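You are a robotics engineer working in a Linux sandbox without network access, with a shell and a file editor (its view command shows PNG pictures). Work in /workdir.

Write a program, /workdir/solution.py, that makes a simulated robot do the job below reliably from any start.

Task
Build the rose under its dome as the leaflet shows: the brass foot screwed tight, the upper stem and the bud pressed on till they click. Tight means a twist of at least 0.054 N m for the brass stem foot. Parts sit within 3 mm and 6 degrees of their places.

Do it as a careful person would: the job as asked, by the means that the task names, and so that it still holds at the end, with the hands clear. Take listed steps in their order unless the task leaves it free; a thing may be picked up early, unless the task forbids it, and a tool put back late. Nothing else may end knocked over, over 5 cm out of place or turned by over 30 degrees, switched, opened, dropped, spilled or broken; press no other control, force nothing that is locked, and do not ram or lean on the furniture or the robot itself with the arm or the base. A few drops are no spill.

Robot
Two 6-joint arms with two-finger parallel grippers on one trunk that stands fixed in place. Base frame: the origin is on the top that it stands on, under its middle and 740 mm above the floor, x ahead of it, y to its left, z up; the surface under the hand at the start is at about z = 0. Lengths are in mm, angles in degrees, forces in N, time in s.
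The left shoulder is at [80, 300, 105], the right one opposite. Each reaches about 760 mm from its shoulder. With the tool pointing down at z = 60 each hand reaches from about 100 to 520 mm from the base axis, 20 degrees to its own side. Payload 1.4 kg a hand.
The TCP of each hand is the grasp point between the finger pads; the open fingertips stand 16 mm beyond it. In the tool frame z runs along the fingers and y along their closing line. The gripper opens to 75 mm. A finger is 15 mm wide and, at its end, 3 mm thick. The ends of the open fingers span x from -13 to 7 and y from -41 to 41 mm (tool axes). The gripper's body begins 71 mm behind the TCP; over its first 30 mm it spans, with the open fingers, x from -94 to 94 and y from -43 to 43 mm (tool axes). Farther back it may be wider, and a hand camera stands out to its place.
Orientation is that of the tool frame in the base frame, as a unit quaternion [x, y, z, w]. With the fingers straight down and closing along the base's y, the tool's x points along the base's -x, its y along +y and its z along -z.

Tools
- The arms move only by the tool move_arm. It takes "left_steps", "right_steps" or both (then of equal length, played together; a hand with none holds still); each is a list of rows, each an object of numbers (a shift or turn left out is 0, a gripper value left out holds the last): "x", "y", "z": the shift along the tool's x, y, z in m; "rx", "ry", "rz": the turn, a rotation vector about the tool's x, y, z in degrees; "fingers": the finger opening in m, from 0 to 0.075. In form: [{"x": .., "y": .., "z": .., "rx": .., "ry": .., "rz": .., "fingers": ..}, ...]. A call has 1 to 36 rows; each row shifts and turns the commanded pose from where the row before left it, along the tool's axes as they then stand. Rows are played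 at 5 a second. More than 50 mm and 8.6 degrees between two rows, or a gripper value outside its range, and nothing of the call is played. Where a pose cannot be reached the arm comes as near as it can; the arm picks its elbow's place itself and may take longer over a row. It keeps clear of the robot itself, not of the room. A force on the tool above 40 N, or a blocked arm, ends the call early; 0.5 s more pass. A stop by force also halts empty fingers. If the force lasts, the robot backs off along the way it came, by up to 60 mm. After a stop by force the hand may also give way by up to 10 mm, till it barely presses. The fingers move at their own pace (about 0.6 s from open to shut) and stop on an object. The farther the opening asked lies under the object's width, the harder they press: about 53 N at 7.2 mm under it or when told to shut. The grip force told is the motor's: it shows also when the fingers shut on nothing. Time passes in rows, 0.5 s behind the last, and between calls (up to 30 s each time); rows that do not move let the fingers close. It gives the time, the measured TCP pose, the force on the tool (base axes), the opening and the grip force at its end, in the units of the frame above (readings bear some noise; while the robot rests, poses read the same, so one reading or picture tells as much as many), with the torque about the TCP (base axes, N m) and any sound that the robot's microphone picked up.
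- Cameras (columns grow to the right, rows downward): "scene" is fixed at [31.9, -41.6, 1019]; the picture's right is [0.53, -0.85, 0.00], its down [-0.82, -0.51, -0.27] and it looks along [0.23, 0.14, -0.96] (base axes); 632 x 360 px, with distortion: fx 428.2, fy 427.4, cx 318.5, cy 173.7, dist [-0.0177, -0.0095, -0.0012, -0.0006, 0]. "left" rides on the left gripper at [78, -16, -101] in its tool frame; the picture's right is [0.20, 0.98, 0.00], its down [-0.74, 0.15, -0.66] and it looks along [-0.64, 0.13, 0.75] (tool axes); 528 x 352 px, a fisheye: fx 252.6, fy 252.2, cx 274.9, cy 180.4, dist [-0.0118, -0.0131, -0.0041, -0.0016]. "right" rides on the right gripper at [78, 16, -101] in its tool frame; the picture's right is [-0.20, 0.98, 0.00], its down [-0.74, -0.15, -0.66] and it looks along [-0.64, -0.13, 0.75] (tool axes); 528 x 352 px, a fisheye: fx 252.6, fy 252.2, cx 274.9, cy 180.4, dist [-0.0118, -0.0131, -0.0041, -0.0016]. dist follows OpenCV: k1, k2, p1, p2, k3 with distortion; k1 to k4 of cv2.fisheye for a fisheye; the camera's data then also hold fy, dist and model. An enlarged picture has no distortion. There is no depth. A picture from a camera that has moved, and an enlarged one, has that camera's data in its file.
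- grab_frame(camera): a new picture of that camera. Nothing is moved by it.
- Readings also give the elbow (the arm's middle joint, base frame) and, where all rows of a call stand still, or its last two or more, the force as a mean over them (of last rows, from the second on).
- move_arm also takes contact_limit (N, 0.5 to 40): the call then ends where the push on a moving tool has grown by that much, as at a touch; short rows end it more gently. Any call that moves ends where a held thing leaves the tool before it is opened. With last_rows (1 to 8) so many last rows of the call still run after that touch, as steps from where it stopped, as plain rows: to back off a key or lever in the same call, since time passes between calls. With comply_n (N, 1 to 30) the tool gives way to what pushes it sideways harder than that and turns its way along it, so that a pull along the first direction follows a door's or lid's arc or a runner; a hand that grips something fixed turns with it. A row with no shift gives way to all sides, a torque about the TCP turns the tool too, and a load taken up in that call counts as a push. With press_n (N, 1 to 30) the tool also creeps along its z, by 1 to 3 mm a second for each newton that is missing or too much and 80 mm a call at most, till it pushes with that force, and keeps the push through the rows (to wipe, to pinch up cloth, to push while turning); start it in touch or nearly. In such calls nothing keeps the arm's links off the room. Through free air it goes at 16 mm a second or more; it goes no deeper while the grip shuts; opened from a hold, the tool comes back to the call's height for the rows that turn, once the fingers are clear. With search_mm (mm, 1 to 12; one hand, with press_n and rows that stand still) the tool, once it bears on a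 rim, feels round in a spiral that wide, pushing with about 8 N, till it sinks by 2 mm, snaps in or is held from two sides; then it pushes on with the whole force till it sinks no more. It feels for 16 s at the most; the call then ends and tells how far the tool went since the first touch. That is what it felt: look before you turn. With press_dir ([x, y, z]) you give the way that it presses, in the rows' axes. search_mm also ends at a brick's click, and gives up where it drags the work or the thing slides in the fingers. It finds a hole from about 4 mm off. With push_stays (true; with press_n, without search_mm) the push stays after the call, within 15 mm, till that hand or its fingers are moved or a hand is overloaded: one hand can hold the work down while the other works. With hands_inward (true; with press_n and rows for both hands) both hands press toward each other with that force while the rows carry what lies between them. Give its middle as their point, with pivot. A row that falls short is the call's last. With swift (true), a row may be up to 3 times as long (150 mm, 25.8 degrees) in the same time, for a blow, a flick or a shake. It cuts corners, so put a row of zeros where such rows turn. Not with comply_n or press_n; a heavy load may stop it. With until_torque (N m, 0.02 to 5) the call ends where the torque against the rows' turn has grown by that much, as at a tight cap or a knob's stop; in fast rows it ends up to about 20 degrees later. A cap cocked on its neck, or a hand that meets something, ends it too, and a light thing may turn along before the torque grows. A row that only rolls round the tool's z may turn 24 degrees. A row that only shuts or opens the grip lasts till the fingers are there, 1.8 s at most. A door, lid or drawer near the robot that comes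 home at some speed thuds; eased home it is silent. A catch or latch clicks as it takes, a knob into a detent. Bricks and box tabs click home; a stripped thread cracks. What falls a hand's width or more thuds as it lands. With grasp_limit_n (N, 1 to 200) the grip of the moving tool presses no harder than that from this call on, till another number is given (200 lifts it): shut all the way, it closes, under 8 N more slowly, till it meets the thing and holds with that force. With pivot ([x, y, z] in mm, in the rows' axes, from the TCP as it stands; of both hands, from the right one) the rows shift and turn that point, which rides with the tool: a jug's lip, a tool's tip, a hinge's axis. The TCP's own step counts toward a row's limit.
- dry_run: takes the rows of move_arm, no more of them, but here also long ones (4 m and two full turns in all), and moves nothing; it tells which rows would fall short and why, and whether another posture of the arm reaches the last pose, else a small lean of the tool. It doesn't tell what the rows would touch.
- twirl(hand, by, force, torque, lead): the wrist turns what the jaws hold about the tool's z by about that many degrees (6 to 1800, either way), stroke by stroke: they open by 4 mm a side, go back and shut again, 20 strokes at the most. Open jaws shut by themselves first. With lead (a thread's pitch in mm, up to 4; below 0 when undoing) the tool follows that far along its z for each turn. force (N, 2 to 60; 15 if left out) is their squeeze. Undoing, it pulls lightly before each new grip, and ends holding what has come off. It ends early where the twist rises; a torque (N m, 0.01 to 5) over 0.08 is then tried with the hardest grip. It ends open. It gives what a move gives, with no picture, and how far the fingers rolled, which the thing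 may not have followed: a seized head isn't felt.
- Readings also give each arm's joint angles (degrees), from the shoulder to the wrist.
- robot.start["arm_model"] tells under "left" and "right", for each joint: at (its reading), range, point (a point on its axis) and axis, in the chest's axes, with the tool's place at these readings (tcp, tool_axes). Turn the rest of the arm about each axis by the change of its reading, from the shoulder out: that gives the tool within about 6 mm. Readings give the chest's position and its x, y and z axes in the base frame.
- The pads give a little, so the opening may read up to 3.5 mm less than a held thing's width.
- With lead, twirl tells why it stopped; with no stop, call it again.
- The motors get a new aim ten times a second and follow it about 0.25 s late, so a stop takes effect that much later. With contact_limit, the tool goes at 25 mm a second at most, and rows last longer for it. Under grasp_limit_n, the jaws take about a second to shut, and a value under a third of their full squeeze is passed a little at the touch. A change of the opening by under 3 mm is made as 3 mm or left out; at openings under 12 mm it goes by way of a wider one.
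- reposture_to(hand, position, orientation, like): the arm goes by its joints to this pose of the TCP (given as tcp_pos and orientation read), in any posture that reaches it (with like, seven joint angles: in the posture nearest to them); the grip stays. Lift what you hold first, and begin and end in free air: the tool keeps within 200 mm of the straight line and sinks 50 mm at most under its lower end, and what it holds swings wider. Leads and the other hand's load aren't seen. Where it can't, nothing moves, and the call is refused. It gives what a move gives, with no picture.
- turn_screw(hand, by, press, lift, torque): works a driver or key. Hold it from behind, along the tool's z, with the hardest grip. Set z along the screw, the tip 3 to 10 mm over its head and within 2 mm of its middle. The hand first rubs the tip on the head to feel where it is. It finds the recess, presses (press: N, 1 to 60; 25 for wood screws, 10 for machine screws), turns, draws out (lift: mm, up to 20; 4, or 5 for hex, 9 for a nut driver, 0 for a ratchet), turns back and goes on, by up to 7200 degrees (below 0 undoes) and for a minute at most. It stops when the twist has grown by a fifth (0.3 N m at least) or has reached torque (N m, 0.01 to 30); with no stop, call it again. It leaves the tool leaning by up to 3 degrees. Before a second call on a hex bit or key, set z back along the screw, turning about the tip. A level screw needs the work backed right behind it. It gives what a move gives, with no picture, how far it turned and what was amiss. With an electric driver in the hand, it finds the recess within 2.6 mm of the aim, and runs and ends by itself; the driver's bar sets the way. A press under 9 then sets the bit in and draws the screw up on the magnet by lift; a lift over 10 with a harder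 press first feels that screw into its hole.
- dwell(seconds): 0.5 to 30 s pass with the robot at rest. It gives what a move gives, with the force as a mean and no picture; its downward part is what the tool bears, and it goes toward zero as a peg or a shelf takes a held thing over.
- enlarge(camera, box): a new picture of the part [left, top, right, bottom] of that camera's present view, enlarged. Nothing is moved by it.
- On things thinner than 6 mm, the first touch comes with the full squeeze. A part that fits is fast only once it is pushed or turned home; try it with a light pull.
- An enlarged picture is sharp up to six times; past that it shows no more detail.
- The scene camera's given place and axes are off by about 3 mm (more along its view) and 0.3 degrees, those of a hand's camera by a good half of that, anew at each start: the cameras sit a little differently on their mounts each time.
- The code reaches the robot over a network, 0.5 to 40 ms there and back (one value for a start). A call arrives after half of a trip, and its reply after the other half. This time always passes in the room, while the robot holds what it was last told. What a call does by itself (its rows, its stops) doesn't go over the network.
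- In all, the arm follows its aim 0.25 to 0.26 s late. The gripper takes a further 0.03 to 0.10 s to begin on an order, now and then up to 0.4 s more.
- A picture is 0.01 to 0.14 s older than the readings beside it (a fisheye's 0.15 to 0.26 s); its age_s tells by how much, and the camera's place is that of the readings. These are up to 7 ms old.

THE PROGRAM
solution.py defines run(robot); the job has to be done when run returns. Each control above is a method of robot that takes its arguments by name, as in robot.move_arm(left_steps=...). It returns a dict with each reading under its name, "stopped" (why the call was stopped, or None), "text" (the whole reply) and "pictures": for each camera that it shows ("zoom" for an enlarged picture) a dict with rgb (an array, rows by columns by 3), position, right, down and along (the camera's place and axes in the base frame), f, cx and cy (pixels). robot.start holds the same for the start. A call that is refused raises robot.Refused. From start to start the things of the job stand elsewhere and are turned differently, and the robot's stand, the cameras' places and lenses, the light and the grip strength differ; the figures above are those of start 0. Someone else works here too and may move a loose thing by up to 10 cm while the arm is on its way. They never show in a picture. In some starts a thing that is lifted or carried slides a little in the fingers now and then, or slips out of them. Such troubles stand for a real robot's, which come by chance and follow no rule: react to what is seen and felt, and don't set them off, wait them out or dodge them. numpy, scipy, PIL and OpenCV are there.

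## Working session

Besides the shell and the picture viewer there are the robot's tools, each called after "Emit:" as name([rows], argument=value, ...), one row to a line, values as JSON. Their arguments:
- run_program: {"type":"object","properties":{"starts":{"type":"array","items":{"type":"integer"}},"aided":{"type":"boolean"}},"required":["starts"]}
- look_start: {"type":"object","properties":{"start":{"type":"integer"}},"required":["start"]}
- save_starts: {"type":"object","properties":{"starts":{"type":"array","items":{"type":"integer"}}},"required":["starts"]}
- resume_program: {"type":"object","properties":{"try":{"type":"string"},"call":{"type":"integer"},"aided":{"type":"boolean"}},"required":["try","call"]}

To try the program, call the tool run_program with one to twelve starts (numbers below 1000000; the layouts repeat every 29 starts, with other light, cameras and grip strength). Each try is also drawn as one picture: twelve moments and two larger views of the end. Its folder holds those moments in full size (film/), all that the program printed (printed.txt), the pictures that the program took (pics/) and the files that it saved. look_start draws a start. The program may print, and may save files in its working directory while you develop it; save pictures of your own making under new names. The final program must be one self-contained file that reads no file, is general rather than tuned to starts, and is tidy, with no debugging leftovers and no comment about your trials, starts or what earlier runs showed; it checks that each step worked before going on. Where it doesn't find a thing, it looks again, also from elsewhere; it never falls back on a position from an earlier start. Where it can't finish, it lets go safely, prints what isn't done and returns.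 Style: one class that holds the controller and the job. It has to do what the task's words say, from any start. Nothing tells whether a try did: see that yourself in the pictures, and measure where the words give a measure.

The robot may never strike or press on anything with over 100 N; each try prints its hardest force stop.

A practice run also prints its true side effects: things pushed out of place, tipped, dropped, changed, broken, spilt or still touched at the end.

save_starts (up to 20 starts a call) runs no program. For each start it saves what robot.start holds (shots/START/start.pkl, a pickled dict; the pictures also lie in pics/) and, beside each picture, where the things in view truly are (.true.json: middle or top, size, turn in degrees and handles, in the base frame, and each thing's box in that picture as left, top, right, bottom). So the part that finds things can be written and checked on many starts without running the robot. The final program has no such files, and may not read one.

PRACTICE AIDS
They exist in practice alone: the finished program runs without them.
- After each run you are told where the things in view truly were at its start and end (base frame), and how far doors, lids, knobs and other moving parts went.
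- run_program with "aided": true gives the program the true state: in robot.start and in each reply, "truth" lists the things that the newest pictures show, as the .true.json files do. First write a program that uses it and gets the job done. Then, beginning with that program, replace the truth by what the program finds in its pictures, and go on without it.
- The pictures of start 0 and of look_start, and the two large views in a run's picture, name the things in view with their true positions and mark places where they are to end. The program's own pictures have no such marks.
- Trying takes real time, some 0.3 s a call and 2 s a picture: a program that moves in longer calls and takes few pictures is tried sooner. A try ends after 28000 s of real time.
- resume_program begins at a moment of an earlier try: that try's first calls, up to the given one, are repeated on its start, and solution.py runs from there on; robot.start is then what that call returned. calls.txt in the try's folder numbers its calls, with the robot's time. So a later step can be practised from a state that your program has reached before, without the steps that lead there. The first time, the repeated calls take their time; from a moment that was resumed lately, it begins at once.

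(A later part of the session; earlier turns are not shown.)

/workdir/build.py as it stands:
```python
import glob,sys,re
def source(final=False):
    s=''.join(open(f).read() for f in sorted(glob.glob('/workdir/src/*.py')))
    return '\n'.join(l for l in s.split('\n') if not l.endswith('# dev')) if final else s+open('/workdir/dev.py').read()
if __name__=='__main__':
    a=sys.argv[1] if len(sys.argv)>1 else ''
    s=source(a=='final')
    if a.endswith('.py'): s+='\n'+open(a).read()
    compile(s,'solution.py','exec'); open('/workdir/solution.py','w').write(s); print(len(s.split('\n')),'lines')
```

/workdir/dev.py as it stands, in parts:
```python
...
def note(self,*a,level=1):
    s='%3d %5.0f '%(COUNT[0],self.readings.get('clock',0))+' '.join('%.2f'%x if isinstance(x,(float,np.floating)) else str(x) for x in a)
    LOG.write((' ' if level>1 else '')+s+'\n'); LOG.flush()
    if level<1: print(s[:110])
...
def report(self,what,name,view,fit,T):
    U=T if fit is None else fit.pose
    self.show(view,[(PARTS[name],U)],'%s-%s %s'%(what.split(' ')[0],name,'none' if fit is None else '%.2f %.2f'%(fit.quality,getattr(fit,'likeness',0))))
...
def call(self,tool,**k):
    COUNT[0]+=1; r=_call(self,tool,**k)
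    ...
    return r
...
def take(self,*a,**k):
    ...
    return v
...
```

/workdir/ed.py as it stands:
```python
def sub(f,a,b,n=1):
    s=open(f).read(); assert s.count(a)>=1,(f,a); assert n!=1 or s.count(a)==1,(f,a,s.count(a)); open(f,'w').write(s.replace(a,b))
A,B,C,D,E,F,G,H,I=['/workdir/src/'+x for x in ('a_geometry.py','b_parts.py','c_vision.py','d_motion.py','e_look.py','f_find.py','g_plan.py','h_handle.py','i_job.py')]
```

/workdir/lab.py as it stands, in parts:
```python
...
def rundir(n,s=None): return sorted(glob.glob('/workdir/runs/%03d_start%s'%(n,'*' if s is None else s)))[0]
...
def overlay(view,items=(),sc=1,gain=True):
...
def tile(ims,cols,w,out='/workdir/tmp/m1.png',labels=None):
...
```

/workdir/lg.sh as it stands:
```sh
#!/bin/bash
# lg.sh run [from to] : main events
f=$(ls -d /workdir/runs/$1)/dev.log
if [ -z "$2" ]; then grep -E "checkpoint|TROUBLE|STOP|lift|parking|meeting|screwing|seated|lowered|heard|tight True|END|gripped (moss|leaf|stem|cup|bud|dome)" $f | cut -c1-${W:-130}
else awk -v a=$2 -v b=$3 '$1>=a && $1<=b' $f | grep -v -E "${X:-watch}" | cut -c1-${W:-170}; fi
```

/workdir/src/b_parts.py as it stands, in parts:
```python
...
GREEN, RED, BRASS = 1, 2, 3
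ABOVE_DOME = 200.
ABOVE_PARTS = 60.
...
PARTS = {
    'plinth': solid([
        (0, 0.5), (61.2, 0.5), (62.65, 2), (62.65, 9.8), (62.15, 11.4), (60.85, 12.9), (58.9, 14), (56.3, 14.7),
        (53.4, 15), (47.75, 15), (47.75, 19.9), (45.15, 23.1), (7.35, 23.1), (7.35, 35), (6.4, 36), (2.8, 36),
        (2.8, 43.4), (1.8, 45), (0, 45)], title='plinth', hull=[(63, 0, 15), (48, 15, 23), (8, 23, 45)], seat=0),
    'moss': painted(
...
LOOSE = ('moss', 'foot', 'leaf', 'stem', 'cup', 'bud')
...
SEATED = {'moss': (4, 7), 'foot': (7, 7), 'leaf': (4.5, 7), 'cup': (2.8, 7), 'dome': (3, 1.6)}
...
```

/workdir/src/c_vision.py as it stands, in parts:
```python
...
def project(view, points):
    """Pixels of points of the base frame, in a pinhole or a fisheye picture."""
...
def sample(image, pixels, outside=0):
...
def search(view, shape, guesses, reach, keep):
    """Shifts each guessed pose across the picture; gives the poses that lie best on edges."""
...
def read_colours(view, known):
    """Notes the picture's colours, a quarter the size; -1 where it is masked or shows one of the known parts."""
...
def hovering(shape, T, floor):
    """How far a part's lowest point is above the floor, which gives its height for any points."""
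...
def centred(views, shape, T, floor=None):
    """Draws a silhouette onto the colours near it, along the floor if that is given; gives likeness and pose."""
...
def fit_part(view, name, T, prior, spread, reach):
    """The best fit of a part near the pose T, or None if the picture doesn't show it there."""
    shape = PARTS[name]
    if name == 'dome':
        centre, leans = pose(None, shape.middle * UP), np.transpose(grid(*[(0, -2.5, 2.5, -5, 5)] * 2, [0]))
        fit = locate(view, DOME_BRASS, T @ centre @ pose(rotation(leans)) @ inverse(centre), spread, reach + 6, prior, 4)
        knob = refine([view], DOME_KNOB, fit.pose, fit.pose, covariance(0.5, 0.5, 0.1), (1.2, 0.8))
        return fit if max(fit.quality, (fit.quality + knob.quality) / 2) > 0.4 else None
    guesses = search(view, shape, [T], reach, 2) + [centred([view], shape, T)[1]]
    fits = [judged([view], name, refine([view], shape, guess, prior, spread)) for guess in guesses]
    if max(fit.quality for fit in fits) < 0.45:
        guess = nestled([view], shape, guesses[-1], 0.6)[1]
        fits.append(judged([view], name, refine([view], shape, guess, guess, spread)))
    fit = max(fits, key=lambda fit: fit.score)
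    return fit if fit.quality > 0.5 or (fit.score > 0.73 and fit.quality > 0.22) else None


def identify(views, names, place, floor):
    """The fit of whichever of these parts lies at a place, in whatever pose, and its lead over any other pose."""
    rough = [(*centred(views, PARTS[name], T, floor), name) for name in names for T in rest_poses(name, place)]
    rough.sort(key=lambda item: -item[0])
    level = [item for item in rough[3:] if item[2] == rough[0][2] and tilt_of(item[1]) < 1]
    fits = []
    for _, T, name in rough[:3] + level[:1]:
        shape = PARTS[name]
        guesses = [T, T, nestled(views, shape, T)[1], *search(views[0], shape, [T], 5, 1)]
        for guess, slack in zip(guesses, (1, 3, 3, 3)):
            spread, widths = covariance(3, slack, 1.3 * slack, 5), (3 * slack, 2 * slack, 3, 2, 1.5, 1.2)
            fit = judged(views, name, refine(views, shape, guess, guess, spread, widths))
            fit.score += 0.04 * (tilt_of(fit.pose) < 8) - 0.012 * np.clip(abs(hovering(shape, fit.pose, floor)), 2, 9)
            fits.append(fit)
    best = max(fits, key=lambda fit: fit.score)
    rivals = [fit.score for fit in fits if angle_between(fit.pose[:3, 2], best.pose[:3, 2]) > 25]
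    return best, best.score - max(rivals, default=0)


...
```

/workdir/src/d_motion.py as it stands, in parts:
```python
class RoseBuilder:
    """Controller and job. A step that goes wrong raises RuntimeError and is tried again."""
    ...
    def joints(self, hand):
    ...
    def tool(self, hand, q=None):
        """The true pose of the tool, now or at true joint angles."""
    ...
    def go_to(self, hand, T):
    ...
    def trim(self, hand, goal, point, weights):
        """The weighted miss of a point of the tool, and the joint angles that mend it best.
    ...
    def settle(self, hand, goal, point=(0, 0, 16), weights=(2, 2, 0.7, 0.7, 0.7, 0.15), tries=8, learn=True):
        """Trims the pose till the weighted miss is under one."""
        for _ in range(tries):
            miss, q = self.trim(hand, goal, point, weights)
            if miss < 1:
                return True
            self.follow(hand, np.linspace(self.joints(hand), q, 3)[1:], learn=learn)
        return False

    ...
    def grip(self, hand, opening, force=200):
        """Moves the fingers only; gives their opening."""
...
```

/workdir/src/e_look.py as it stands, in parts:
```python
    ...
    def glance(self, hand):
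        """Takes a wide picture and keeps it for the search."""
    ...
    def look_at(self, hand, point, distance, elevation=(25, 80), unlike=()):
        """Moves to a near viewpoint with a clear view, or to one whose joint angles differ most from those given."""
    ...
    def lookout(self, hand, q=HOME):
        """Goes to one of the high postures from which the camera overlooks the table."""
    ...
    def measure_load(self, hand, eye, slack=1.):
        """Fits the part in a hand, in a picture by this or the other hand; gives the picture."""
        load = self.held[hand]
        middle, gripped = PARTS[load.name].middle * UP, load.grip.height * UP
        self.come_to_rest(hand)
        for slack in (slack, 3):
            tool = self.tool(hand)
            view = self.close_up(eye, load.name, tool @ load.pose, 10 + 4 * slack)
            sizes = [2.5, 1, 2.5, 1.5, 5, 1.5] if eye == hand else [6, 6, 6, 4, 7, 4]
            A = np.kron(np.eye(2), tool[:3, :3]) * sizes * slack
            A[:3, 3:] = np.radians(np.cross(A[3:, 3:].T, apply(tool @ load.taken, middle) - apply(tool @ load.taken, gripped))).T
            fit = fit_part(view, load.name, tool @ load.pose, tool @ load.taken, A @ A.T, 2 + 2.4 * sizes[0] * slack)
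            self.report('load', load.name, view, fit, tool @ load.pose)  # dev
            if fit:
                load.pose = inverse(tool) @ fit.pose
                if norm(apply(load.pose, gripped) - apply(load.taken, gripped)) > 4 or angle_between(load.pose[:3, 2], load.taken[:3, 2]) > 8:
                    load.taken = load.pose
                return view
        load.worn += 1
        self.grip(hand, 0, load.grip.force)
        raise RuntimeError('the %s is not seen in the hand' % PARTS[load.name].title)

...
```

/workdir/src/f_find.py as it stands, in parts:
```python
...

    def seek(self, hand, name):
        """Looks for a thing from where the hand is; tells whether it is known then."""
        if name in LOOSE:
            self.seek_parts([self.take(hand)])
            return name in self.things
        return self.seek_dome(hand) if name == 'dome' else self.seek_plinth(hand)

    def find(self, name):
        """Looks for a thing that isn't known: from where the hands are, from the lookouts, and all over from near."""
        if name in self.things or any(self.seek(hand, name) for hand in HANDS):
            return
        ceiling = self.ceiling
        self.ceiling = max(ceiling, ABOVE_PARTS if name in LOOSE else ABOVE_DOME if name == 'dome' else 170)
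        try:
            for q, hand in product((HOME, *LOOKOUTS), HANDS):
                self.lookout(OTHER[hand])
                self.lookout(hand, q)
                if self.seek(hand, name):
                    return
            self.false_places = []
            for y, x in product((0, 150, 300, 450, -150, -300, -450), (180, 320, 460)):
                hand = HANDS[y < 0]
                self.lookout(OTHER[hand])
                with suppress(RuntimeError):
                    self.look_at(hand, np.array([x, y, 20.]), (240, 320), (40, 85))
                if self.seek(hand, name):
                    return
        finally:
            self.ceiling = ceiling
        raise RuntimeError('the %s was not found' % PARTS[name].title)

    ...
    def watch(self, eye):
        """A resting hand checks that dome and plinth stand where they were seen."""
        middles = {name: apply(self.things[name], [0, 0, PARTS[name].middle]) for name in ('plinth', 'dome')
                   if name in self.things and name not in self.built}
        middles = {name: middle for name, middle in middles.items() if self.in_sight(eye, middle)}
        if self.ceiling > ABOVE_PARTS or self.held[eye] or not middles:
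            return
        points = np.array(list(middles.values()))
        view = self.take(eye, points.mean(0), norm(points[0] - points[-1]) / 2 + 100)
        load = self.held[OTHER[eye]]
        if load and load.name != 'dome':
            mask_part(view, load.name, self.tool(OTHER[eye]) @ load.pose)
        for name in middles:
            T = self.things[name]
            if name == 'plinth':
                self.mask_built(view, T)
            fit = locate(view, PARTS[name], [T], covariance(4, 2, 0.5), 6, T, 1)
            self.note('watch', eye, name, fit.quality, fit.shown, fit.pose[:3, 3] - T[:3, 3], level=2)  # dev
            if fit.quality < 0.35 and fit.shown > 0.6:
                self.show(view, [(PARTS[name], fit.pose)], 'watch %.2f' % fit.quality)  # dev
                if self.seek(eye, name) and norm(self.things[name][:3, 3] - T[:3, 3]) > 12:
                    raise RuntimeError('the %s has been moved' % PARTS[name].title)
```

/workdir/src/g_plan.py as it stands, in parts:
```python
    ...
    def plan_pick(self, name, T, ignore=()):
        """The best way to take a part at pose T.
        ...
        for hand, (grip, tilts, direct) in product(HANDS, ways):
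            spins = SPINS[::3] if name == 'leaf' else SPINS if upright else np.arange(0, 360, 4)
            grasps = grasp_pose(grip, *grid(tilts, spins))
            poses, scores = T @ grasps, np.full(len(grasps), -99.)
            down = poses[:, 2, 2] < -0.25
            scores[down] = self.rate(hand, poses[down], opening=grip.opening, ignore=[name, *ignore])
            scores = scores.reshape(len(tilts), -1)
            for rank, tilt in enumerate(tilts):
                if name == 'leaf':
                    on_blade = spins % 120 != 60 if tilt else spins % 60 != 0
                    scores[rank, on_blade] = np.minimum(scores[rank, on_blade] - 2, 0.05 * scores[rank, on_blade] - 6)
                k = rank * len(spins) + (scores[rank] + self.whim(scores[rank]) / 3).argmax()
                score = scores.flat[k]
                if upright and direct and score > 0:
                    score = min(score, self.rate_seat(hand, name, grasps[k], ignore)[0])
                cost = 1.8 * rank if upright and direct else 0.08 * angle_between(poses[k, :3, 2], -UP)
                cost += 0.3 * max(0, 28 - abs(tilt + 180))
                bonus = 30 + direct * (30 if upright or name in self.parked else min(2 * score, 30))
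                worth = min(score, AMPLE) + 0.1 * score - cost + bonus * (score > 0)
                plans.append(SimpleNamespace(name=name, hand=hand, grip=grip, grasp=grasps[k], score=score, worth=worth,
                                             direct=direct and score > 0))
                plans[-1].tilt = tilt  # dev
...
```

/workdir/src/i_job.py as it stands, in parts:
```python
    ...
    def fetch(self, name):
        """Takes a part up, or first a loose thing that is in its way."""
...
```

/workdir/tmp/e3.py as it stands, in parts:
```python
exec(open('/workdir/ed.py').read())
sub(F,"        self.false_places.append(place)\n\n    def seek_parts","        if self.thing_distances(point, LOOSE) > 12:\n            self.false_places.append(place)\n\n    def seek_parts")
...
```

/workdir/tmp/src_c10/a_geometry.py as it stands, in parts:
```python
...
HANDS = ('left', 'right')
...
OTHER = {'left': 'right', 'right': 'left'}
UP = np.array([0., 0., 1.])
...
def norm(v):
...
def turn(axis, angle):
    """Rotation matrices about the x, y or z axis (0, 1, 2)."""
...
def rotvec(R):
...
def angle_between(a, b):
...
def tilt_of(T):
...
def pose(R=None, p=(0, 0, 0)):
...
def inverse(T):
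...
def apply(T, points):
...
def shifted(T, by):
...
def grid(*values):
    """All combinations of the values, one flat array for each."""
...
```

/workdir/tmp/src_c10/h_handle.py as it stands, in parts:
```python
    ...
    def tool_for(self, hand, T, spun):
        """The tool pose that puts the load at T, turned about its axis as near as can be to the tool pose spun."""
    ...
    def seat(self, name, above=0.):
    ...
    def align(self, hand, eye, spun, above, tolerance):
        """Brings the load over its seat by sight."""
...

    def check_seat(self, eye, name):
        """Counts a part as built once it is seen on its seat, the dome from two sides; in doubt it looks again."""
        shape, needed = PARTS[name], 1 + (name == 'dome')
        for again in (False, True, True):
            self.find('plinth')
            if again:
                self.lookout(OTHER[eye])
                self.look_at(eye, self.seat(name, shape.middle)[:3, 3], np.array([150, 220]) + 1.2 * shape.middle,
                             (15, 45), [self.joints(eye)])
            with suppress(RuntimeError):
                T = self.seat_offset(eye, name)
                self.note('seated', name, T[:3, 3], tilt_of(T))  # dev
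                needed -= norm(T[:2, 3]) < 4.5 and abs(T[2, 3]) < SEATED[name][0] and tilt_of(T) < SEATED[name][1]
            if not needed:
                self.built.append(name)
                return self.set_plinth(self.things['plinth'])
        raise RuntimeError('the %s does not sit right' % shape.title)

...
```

```bash
cd /workdir; cat > tmp/e4.py <<'E'
exec(open('/workdir/ed.py').read())
sub(C,"""    guesses = search(view, shape, [T], reach, 2) + [centred([view], shape, T)[1]]
""","""    if name == 'leaf':
        rolls = np.arange(-60, 60, 6)
        matches = [centred([view], shape, T @ pose(turn(2, roll)))[0] + 0.06 * (roll == 0) for roll in rolls]
        T, prior = [U @ pose(turn(2, rolls[np.argmax(matches)])) for U in (T, prior)]
    guesses = search(view, shape, [T], reach, 2) + [centred([view], shape, T)[1]]
""")
sub(C,'''def identify(views, names, place, floor):
    """The fit of whichever of these parts lies at a place, in whatever pose, and its lead over any other pose."""''','''def identify(views, names, place, floor=None):
    """The fit of whichever of these parts lies at a place, in whatever pose, and its lead over any other pose."""''')
sub(C,"""            fit.score += 0.04 * (tilt_of(fit.pose) < 8) - 0.012 * np.clip(abs(hovering(shape, fit.pose, floor)), 2, 9)
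""","""            afloat = abs(hovering(shape, fit.pose, floor)) if floor else 0
            fit.score += 0.04 * (tilt_of(fit.pose) < 8) - 0.012 * np.clip(afloat, 2, 9)
""")
sub(E,"""                if norm(apply(load.pose, gripped) - apply(load.taken, gripped)) > 4 or angle_between(load.pose[:3, 2], load.taken[:3, 2]) > 8:
""","""                slid = inverse(load.taken) @ load.pose
                if norm(apply(slid, gripped) - gripped) > 4 or norm(rotvec(slid[:3, :3])) > 8:
""")
sub(F,'''    def seek(self, hand, name):''','''    def seek_on_plinth(self, name):
        """Looks from both sides whether a part has fallen onto the plinth or the rose; tells whether it has."""
        plinth, views = self.things['plinth'], []
        points = apply(plinth, np.transpose(grid(*[np.arange(-70, 71, 5)] * 2, np.arange(15, 150, 5))))
        middle, votes = apply(plinth, [0, 0, 35 + 8 * len(self.built)]), 1
        for hand in HANDS:
            self.lookout(OTHER[hand])
            self.look_at(hand, middle, (210, 260), (25, 50))
            views.append(self.take(hand, middle, 95))
            read_colours(views[-1], self.things)
            strange = np.isin(views[-1].paints, list({GREEN, RED} & set(PARTS[name].paints))).astype(np.float32)
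            votes = votes * sample(cv2.GaussianBlur(strange, (0, 0), 3), project(views[-1], points)[None] / 4)[0]
        self.note('plinth votes', name, votes.max(), points[votes.argmax()])  # dev
        if votes.max() > 0.06:
            fit = identify(views, [name], points[votes.argmax()] - 8 * UP)[0]
            for view in views: self.report('fallen', name, view, fit, plinth)  # dev
            if fit.likeness > 0.5:
                self.things[name] = fit.pose
        return name in self.things

    def seek(self, hand, name):''')
sub(F,'''        """Looks for a thing that isn't known: from where the hands are, from the lookouts, and all over from near."""
        if name in self.things or any(self.seek(hand, name) for hand in HANDS):
            return
        ceiling = self.ceiling
        self.ceiling = max(ceiling, ABOVE_PARTS if name in LOOSE else ABOVE_DOME if name == 'dome' else 170)
        try:
''','''        """Looks for a thing that isn't known: from where the hands are, from the lookouts, and all over from near."""
        if name in self.things or (name in LOOSE and self.seek_on_plinth(name)):
            return
        if any(self.seek(hand, name) for hand in HANDS):
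            return
        ceiling = self.ceiling
        self.ceiling = max(ceiling, ABOVE_PARTS if name in LOOSE else ABOVE_DOME if name == 'dome' else 170)
        try:
''')
sub(H,'''    def check_seat(self, eye, name):
        """Counts a part as built once it is seen on its seat, the dome from two sides; in doubt it looks again."""
        shape, needed = PARTS[name], 1 + (name == 'dome')
        for again in (False, True, True):
''','''    def is_seated(self, name):
        T, (height, tilt) = inverse(self.seat(name)) @ self.things[name], SEATED[name]
        return norm(T[:2, 3]) < 4.5 and abs(T[2, 3]) < height and tilt_of(T) < tilt

    def check_seat(self, eye, name, in_view=True):
        """Counts a part as built once it is seen on its seat, the dome from two sides; in doubt it looks again."""
        shape, needed = PARTS[name], 1 + (name == 'dome')
        for again in (not in_view, True, True):
''')
sub(H,"""                needed -= norm(T[:2, 3]) < 4.5 and abs(T[2, 3]) < SEATED[name][0] and tilt_of(T) < SEATED[name][1]
""","""                needed -= self.is_seated(name)
""")
sub(I,"""        T = self.things[name]
        plan = self.plan_pick(name, T)
""","""        T = self.things[name]
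        if name in SEATED and self.is_seated(name):
            return self.check_seat(min(HANDS, key=lambda hand: norm(self.tool(hand)[:3, 3] - T[:3, 3])), name, False)
        plan = self.plan_pick(name, T)
""")
sub(D,"""            miss, q = self.trim(hand, goal, point, weights)
""","""            miss, q = self.trim(hand, goal, point, weights)
            self.note('    settle', hand, miss, q - self.joints(hand), level=2)  # dev
""")
E
python tmp/e4.py; sed -i 's/X:-watch/X:-watch|settle/' lg.sh; cat > tmp/l3.py <<'E'
exec(open('/workdir/lab.py').read())
import time
ims=[]
def go(n,s,calls):
  for v in views(rundir(n,s),'zoom',calls):
    load=v.held[v.hand]; tool=v.tool; read_colours(v,{k:U for k,U in v.things.items() if k!='leaf'}); middle,gripped=PARTS['leaf'].middle*UP,load.grip.height*UP
    A=np.kron(np.eye(2),tool[:3,:3])*[2.5,1,2.5,1.5,5,1.5]; A[:3, 3:] = np.radians(np.cross(A[3:, 3:].T, apply(tool @ load.taken, middle) - apply(tool @ load.taken, gripped))).T
    t=time.time(); f=fit_part(v,'leaf',tool@load.pose,tool@load.taken,A@A.T,8)
    if f is None: print(s,v.call,None); continue
    S=inverse(tool@load.pose)@f.pose; print(s,v.call,'q %.2f like %.2f'%(f.quality,f.likeness),S[:3,3],rotvec(S[:3,:3]),'%.1fs'%(time.time()-t)); ims.append(overlay(v,[(PARTS['leaf'],f.pose)]))
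go(51,99,[511,523,534]); go(51,94,[612]); go(49,70,[541,550]); go(49,59,[535,556])
tile(ims[:3],3,440)
E
python tmp/l3.py
```

```text
99 511 q 0.44 like 0.88 [ 1.76 -2.99 -1.71] [ -0.24   0.95 -21.43] 0.3s
99 523 q 0.43 like 0.88 [ 1.76 -2.87 -1.81] [ -0.11   1.19 -22.44] 0.3s
99 534 q 0.42 like 0.82 [-0.99 -1.55 -3.34] [-2.62  7.32 -1.55] 0.3s
94 612 q 0.28 like 0.83 [ 3.12 -1.68 -2.05] [-3.28 -4.28 -1.98] 0.3s
70 541 q 0.38 like 0.96 [-0.09  0.12  0.21] [-0.12  0.09 -0.02] 0.3s
70 550 q 0.37 like 0.96 [-0.08  0.07  0.08] [0.08 0.09 0.02] 0.3s
59 535 q 0.30 like 0.90 [-0.3   1.34  0.13] [-0.51 -0.42 -0.62] 0.2s
59 556 q 0.36 like 0.83 [ 0.79 -0.56 -0.22] [0.64 0.37 5.95] 0.3s
```

View /workdir/tmp/m1.png

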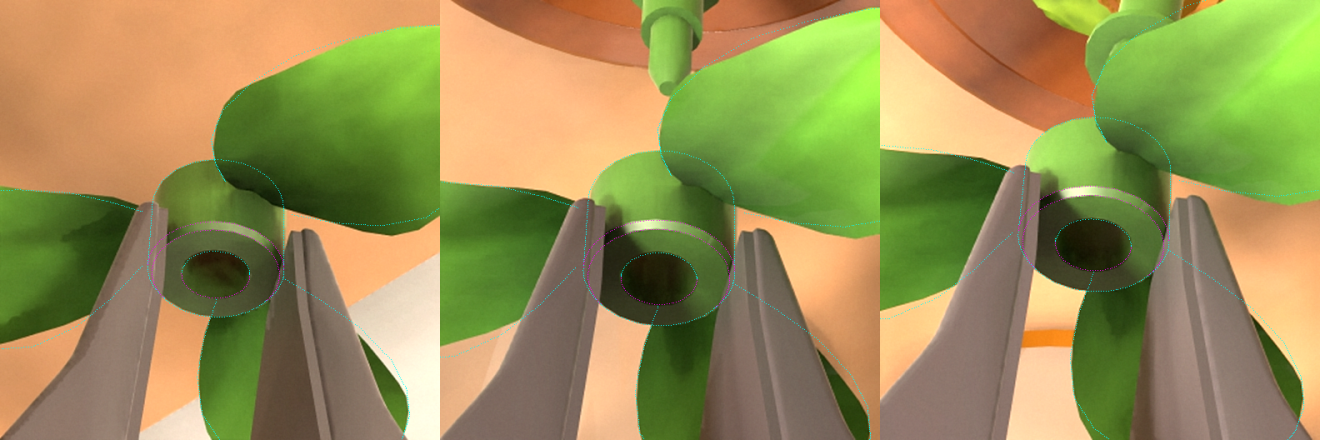

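```bash
cd /workdir
cat > x24.py <<'E'
def run(robot):
    b=RoseBuilder(robot); rng=np.random.default_rng(int(abs(robot.start['left_tcp_pos'][0])*10))
    drops={'moss':[18],'foot':[22,0],'leaf':[14,0],'stem':[25],'cup':[9,0],'bud':[22,0],'dome':[]}
    old=RoseBuilder.mount_load
    def mount_load(self,hand,spun):
        n=self.held[hand].name
        if not drops[n]: return old(self,hand,spun)
        off=drops[n].pop(0)*turn(2,rng.uniform(0,360))[:,0]
        self.lookout(OTHER[hand]); self.go_to(hand,shifted(self.tool_for(hand,self.seat(n,PARTS[n].entry+16),spun),off))
        if not off.any(): self.align(hand,hand,spun,PARTS[n].entry+3,0.67)
        self.held[hand]=None; self.grip(hand,min(75,PARTS[n].grip.width+25)); self.call('dwell',seconds=2); self.glance(hand)
        t=self.truth[n]; self.note('DROP',n,np.array(t['centre'])-self.truth['plinth']['centre']*np.array([1,1,0]),t['tilt'],level=0)
        raise RuntimeError('test drop %s %d'%(n,len(drops[n])))
    RoseBuilder.mount_load=mount_load
    b.run()
E
python build.py x24.py
```

```text
2291 lines
```

Emit:
run_program(starts=[121,96], aided=true)

```text
start 121: the program ran to its end; ended at 5766 s after 2654 calls; force stops 0; side effects: none; picture: runs/052_start121/film.png
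truly, at the start (base frame, mm): round plinth middle [295.0, -66.0, 32.0], turned -87.0 degrees; moss ring middle [263.0, 60.0, 15.0], turned -51.0 degrees; leaf trio middle [256.0, 160.0, 16.0], turned -67.0 degrees; petal cup middle [388.0, 85.0, 23.0], turned -134.0 degrees; clear dome middle [402.0, -194.0, 100.0], turned -88.0 degrees; brass stem foot middle [397.0, -87.0, 16.0], turned 63.0 degrees; upper stem middle [177.0, 9.0, 10.0], turned 135.0 degrees; inner bud middle [350.0, 223.0, 29.0], turned -33.0 degrees; rose dome board middle [324.0, -65.0, 9.0], turned -87.0 degrees; kraft stock box middle [688.0, 304.0, 23.0], turned -88.0 degrees; kraft stock box middle [688.0, 396.0, 23.0], turned -94.0 degrees; rose dome leaflet middle [606.0, -45.0, 133.0], turned -92.0 degrees; kraft stock box middle [688.0, 488.0, 23.0], turned -87.0 degrees
truly, at the end (base frame, mm): round plinth middle [299.0, -71.0, 32.0], turned -88.0 degrees; moss ring middle [300.0, -71.0, 38.0], turned -130.0 degrees; leaf trio middle [292.0, -75.0, 88.0], turned -150.0 degrees; petal cup middle [388.0, 85.0, 23.0], turned -134.0 degrees; clear dome middle [349.0, -215.0, 100.0], turned -88.0 degrees; brass stem foot middle [299.0, -71.0, 73.0], turned -49.0 degrees; upper stem middle [317.0, -57.0, 66.0], turned -165.0 degrees; inner bud middle [350.0, 223.0, 29.0], turned -33.0 degrees; rose dome board middle [325.0, -65.0, 9.0], turned -87.0 degrees
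104   256 TROUBLE the dome has been moved
262   574 DROP moss [-37.  59.  27.] 26
262   574 TROUBLE test drop moss 0
453   966 DROP foot [-16. -16.  72.] 0
453   966 TROUBLE test drop foot 1
498  1049 DROP foot [ 0.  0. 77.] 0
498  1049 TROUBLE test drop foot 0
724  1527 DROP leaf [-11. -30.  48.] 55
724  1527 TROUBLE test drop leaf 1
765  1612 TROUBLE the fingers missed the leaf trio
772  1624 TROUBLE the leaf trio is not where it was
819  1705 DROP leaf [-7. -4. 88.] 0
819  1705 TROUBLE test drop leaf 0
976  2033 DROP stem [18. 14. 66.] 0
976  2033 TROUBLE test drop stem 0
1095  2295 TROUBLE the upper stem was not found
1206  2538 TROUBLE the upper stem was not found
1345  2836 TROUBLE the upper stem was not found
1475  3118 TROUBLE the upper stem was not found
1600  3389 TROUBLE the upper stem was not found
1733  3682 TROUBLE the upper stem was not found
1860  3974 TROUBLE the upper stem was not found
1984  4258 TROUBLE the upper stem was not found
2132  4592 TROUBLE the upper stem was not found
2264  4882 TROUBLE the upper stem was not found
2402  5191 TROUBLE the upper stem was not found
2524  5472 TROUBLE the upper stem was not found
2649  5756 TROUBLE the upper stem was not found
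Stopped, because the upper stem was not found. Not done: upper stem, petal cup, bud, dome.
2654  5766 END ['moss', 'foot', 'leaf']

start 96: the program ran to its end; ended at 595 s after 266 calls; force stops 0; side effects: dm moss is still touched; picture: runs/052_start96/film.png
truly, at the start (base frame, mm): round plinth middle [310.0, 50.0, 32.0], turned -90.0 degrees; moss ring middle [269.0, 157.0, 15.0], turned -178.0 degrees; leaf trio middle [240.0, 292.0, 16.0], turned -165.0 degrees; petal cup middle [416.0, 207.0, 23.0], turned 75.0 degrees; clear dome middle [412.0, -85.0, 100.0], turned -90.0 degrees; brass stem foot middle [292.0, -71.0, 16.0], turned 132.0 degrees; upper stem middle [234.0, -138.0, 17.0], turned -164.0 degrees; inner bud middle [334.0, 282.0, 29.0], turned -89.0 degrees; rose dome board middle [340.0, 50.0, 9.0], turned -90.0 degrees; rose dome leaflet middle [607.0, 55.0, 133.0], turned -91.0 degrees; kraft stock box middle [688.0, 404.0, 23.0], turned -88.0 degrees; kraft stock box middle [688.0, 496.0, 23.0], turned -94.0 degrees; kraft stock box middle [688.0, 588.0, 23.0], turned -87.0 degrees
truly, at the end (base frame, mm): round plinth middle [310.0, 50.0, 32.0], turned -90.0 degrees; moss ring middle [300.0, 344.0, 329.0], turned -121.0 degrees; leaf trio middle [240.0, 292.0, 16.0], turned -165.0 degrees; petal cup middle [416.0, 207.0, 23.0], turned 75.0 degrees; clear dome middle [414.0, -86.0, 100.0], turned -91.0 degrees; brass stem foot middle [292.0, -71.0, 16.0], turned 132.0 degrees; upper stem middle [234.0, -138.0, 17.0], turned -164.0 degrees; inner bud middle [334.0, 282.0, 29.0], turned -89.0 degrees; rose dome board middle [340.0, 50.0, 9.0], turned -90.0 degrees
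215   489 DROP moss [ 68. -40.  23.] 18
215   489 TROUBLE test drop moss 0
260   580 TROUBLE no place to put the moss ring down
260   580 TROUBLE no place to put the moss ring down
260   580 TROUBLE no place to put the moss ring down
260   580 TROUBLE no place to put the moss ring down
260   580 TROUBLE no place to put the moss ring down
260   580 TROUBLE no place to put the moss ring down
260   580 TROUBLE no place to put the moss ring down
260   580 TROUBLE no place to put the moss ring down
260   580 TROUBLE no place to put the moss ring down
260   580 TROUBLE no place to put the moss ring down
260   580 TROUBLE no place to put the moss ring down
260   580 TROUBLE no place to put the moss ring down
260   580 TROUBLE no place to put the moss ring down
Stopped, because no place to put the moss ring down. Not done: moss ring, brass foot, leaf trio, upper stem, petal cup, bud, dome.
260   580 TROUBLE no place to put the moss ring down
260   580 TROUBLE no place to put the moss ring down
260   580 TROUBLE no place to put the moss ring down
266   595 END []
```

```bash
cd /workdir; W=170 ./lg.sh 052_start96 215 260 | head -24; echo; grep -E "votes|fallen" runs/052_start121/dev.log | cut -c1-130 | head -24; d=runs/052_start121; cat > tmp/f1.py <<'E'
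exec(open('/workdir/lab.py').read())
d=rundir(52,121); vs=[v for v in views(d,'zoom',range(977,1000))][:2]+views(rundir(52,96),'zoom',range(255,261))[-1:]
ims=[]
for v in vs:
    read_colours(v,v.things); ims.append(overlay(v))
for v in vs[:2]: ims.append(cv2.resize(np.array([(60,60,60),(0,0,0),(0,255,0),(255,0,0),(255,255,0)],np.uint8)[v.paints+1],None,fx=4,fy=4,interpolation=0))
tile(ims,3,440,labels=[v.call for v in vs]+['','']); print([v.call for v in vs])
E
python tmp/f1.py
```

```text
215   489 DROP moss [ 68. -40.  23.] 18
215   489 TROUBLE test drop moss 0
234   525 plinth votes moss 0.95 [365.73  13.48  29.  ]
234   525 fallen moss left q 0.49 like 0.56 shown 1.00 [376.46   9.79  17.34] tilt 17.26 shift [ 65.73 -38.68   8.34] turn 17.26
234   525 fallen moss right q 0.49 like 0.56 shown 1.00 [376.46   9.79  17.34] tilt 17.26 shift [ 65.73 -38.68   8.34] turn 17.26
234   525 lift moss left tilt 48 score 4.46 direct False
248   554 measure moss left q 0.37 like 0.75 shown 1.00 [379.7    7.11  14.89] tilt 17.56 shift [ 3.25 -2.68 -2.45] turn 0.41
250   557 measure moss left q 0.35 like 0.76 shown 1.00 [380.37   5.93  14.47] tilt 17.09 shift [ 0.67 -1.18 -0.42] turn 0.58
258   576 gripped moss left 55.50 miss [-0.23 -0.8   0.96]
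260   580 load moss left q 0.45 like 0.87 shown 0.75 [379.67   7.87  58.09] tilt 17.60 shift [-1.26  1.21  1.03] turn 0.54
260   580 TROUBLE no place to put the moss ring down
260   580 TROUBLE no place to put the moss ring down
260   580 TROUBLE no place to put the moss ring down
260   580 TROUBLE no place to put the moss ring down
260   580 TROUBLE no place to put the moss ring down
260   580 TROUBLE no place to put the moss ring down
260   580 TROUBLE no place to put the moss ring down
260   580 TROUBLE no place to put the moss ring down
260   580 TROUBLE no place to put the moss ring down
260   580 TROUBLE no place to put the moss ring down
260   580 TROUBLE no place to put the moss ring down
260   580 TROUBLE no place to put the moss ring down
260   580 TROUBLE no place to put the moss ring down
260   580 TROUBLE no place to put the moss ring down

278   608 plinth votes moss 0.91 [260.08 -21.07  34.  ]
278   608 fallen moss left q 0.58 like 0.83 shown 1.00 [259.74 -10.39  21.28] tilt 21.92 shift [-35.34  55.68  12.28] turn 21.92
278   608 fallen moss right q 0.58 like 0.83 shown 1.00 [259.74 -10.39  21.28] tilt 21.92 shift [-35.34  55.68  12.28] turn 21.92
467   997 plinth votes foot 0.15 [281.1  -75.6   83.76]
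467   997 fallen foot left q 0.77 like 0.64 shown 1.00 [278.89 -81.13  45.26] tilt 1.03 shift [-17.05 -15.7   36.51] turn 0.88
467   997 fallen foot right q 0.77 like 0.64 shown 1.00 [278.89 -81.13  45.26] tilt 1.03 shift [-17.05 -15.7   36.51] turn 0.88
512  1080 plinth votes foot 0.11 [299.34 -60.99  78.42]
512  1080 fallen foot left q 0.81 like 0.63 shown 1.00 [298.85 -70.53  49.91] tilt 0.73 shift [ 4.39 -4.59 41.5 ] turn 0.72
512  1080 fallen foot right q 0.81 like 0.63 shown 1.00 [298.85 -70.53  49.91] tilt 0.73 shift [ 4.39 -4.59 41.5 ] turn 0.72
741  1561 plinth votes leaf 0.82 [ 279.45 -111.91   33.96]
741  1561 fallen leaf left q 0.77 like 0.78 shown 1.00 [295.23 -93.82  50.2 ] tilt 55.19 shift [ -4.18 -21.77  41.48] turn 55.41
741  1561 fallen leaf right q 0.77 like 0.78 shown 1.00 [295.23 -93.82  50.2 ] tilt 55.19 shift [ -4.18 -21.77  41.48] turn 55.41
788  1655 plinth votes leaf 0.43 [ 294.48 -121.84   48.99]
788  1655 fallen leaf left q 0.70 like 0.59 shown 1.00 [298.43 -91.55  44.44] tilt 0.29 shift [ -0.97 -19.51  35.72] turn 0.47
788  1655 fallen leaf right q 0.70 like 0.59 shown 1.00 [298.43 -91.55  44.44] tilt 0.29 shift [ -0.97 -19.51  35.72] turn 0.47
839  1749 plinth votes leaf 0.52 [274.55 -85.79  93.6 ]
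839  1749 fallen leaf left q 0.71 like 0.72 shown 1.00 [299.22 -71.14  81.64] tilt 0.24 shift [-0.36 -0.5  73.01] turn 0.24
839  1749 fallen leaf right q 0.71 like 0.72 shown 1.00 [299.22 -71.14  81.64] tilt 0.24 shift [-0.36 -0.5  73.01] turn 0.24
993  2070 plinth votes stem 0.13 [320.01 -65.96  69.5 ]
993  2070 fallen stem left q 0.67 like 0.36 shown 1.00 [316.92 -56.19  44.8 ] tilt 0.24 shift [16.89 14.71 35.32] turn 0.27
993  2070 fallen stem right q 0.67 like 0.36 shown 1.00 [316.92 -56.19  44.8 ] tilt 0.24 shift [16.89 14.71 35.32] turn 0.27
1111  2330 plinth votes stem 0.13 [270.   -85.99  89.46]
1111  2330 fallen stem left q 0.27 like 0.39 shown 1.00 [266.1  -82.13  94.7 ] tilt 111.79 shift [-33.93 -11.23  85.22] turn 111.7
1111  2330 fallen stem right q 0.27 like 0.39 shown 1.00 [266.1  -82.13  94.7 ] tilt 111.79 shift [-33.93 -11.23  85.22] turn 111.
[977, 983, 260]
```

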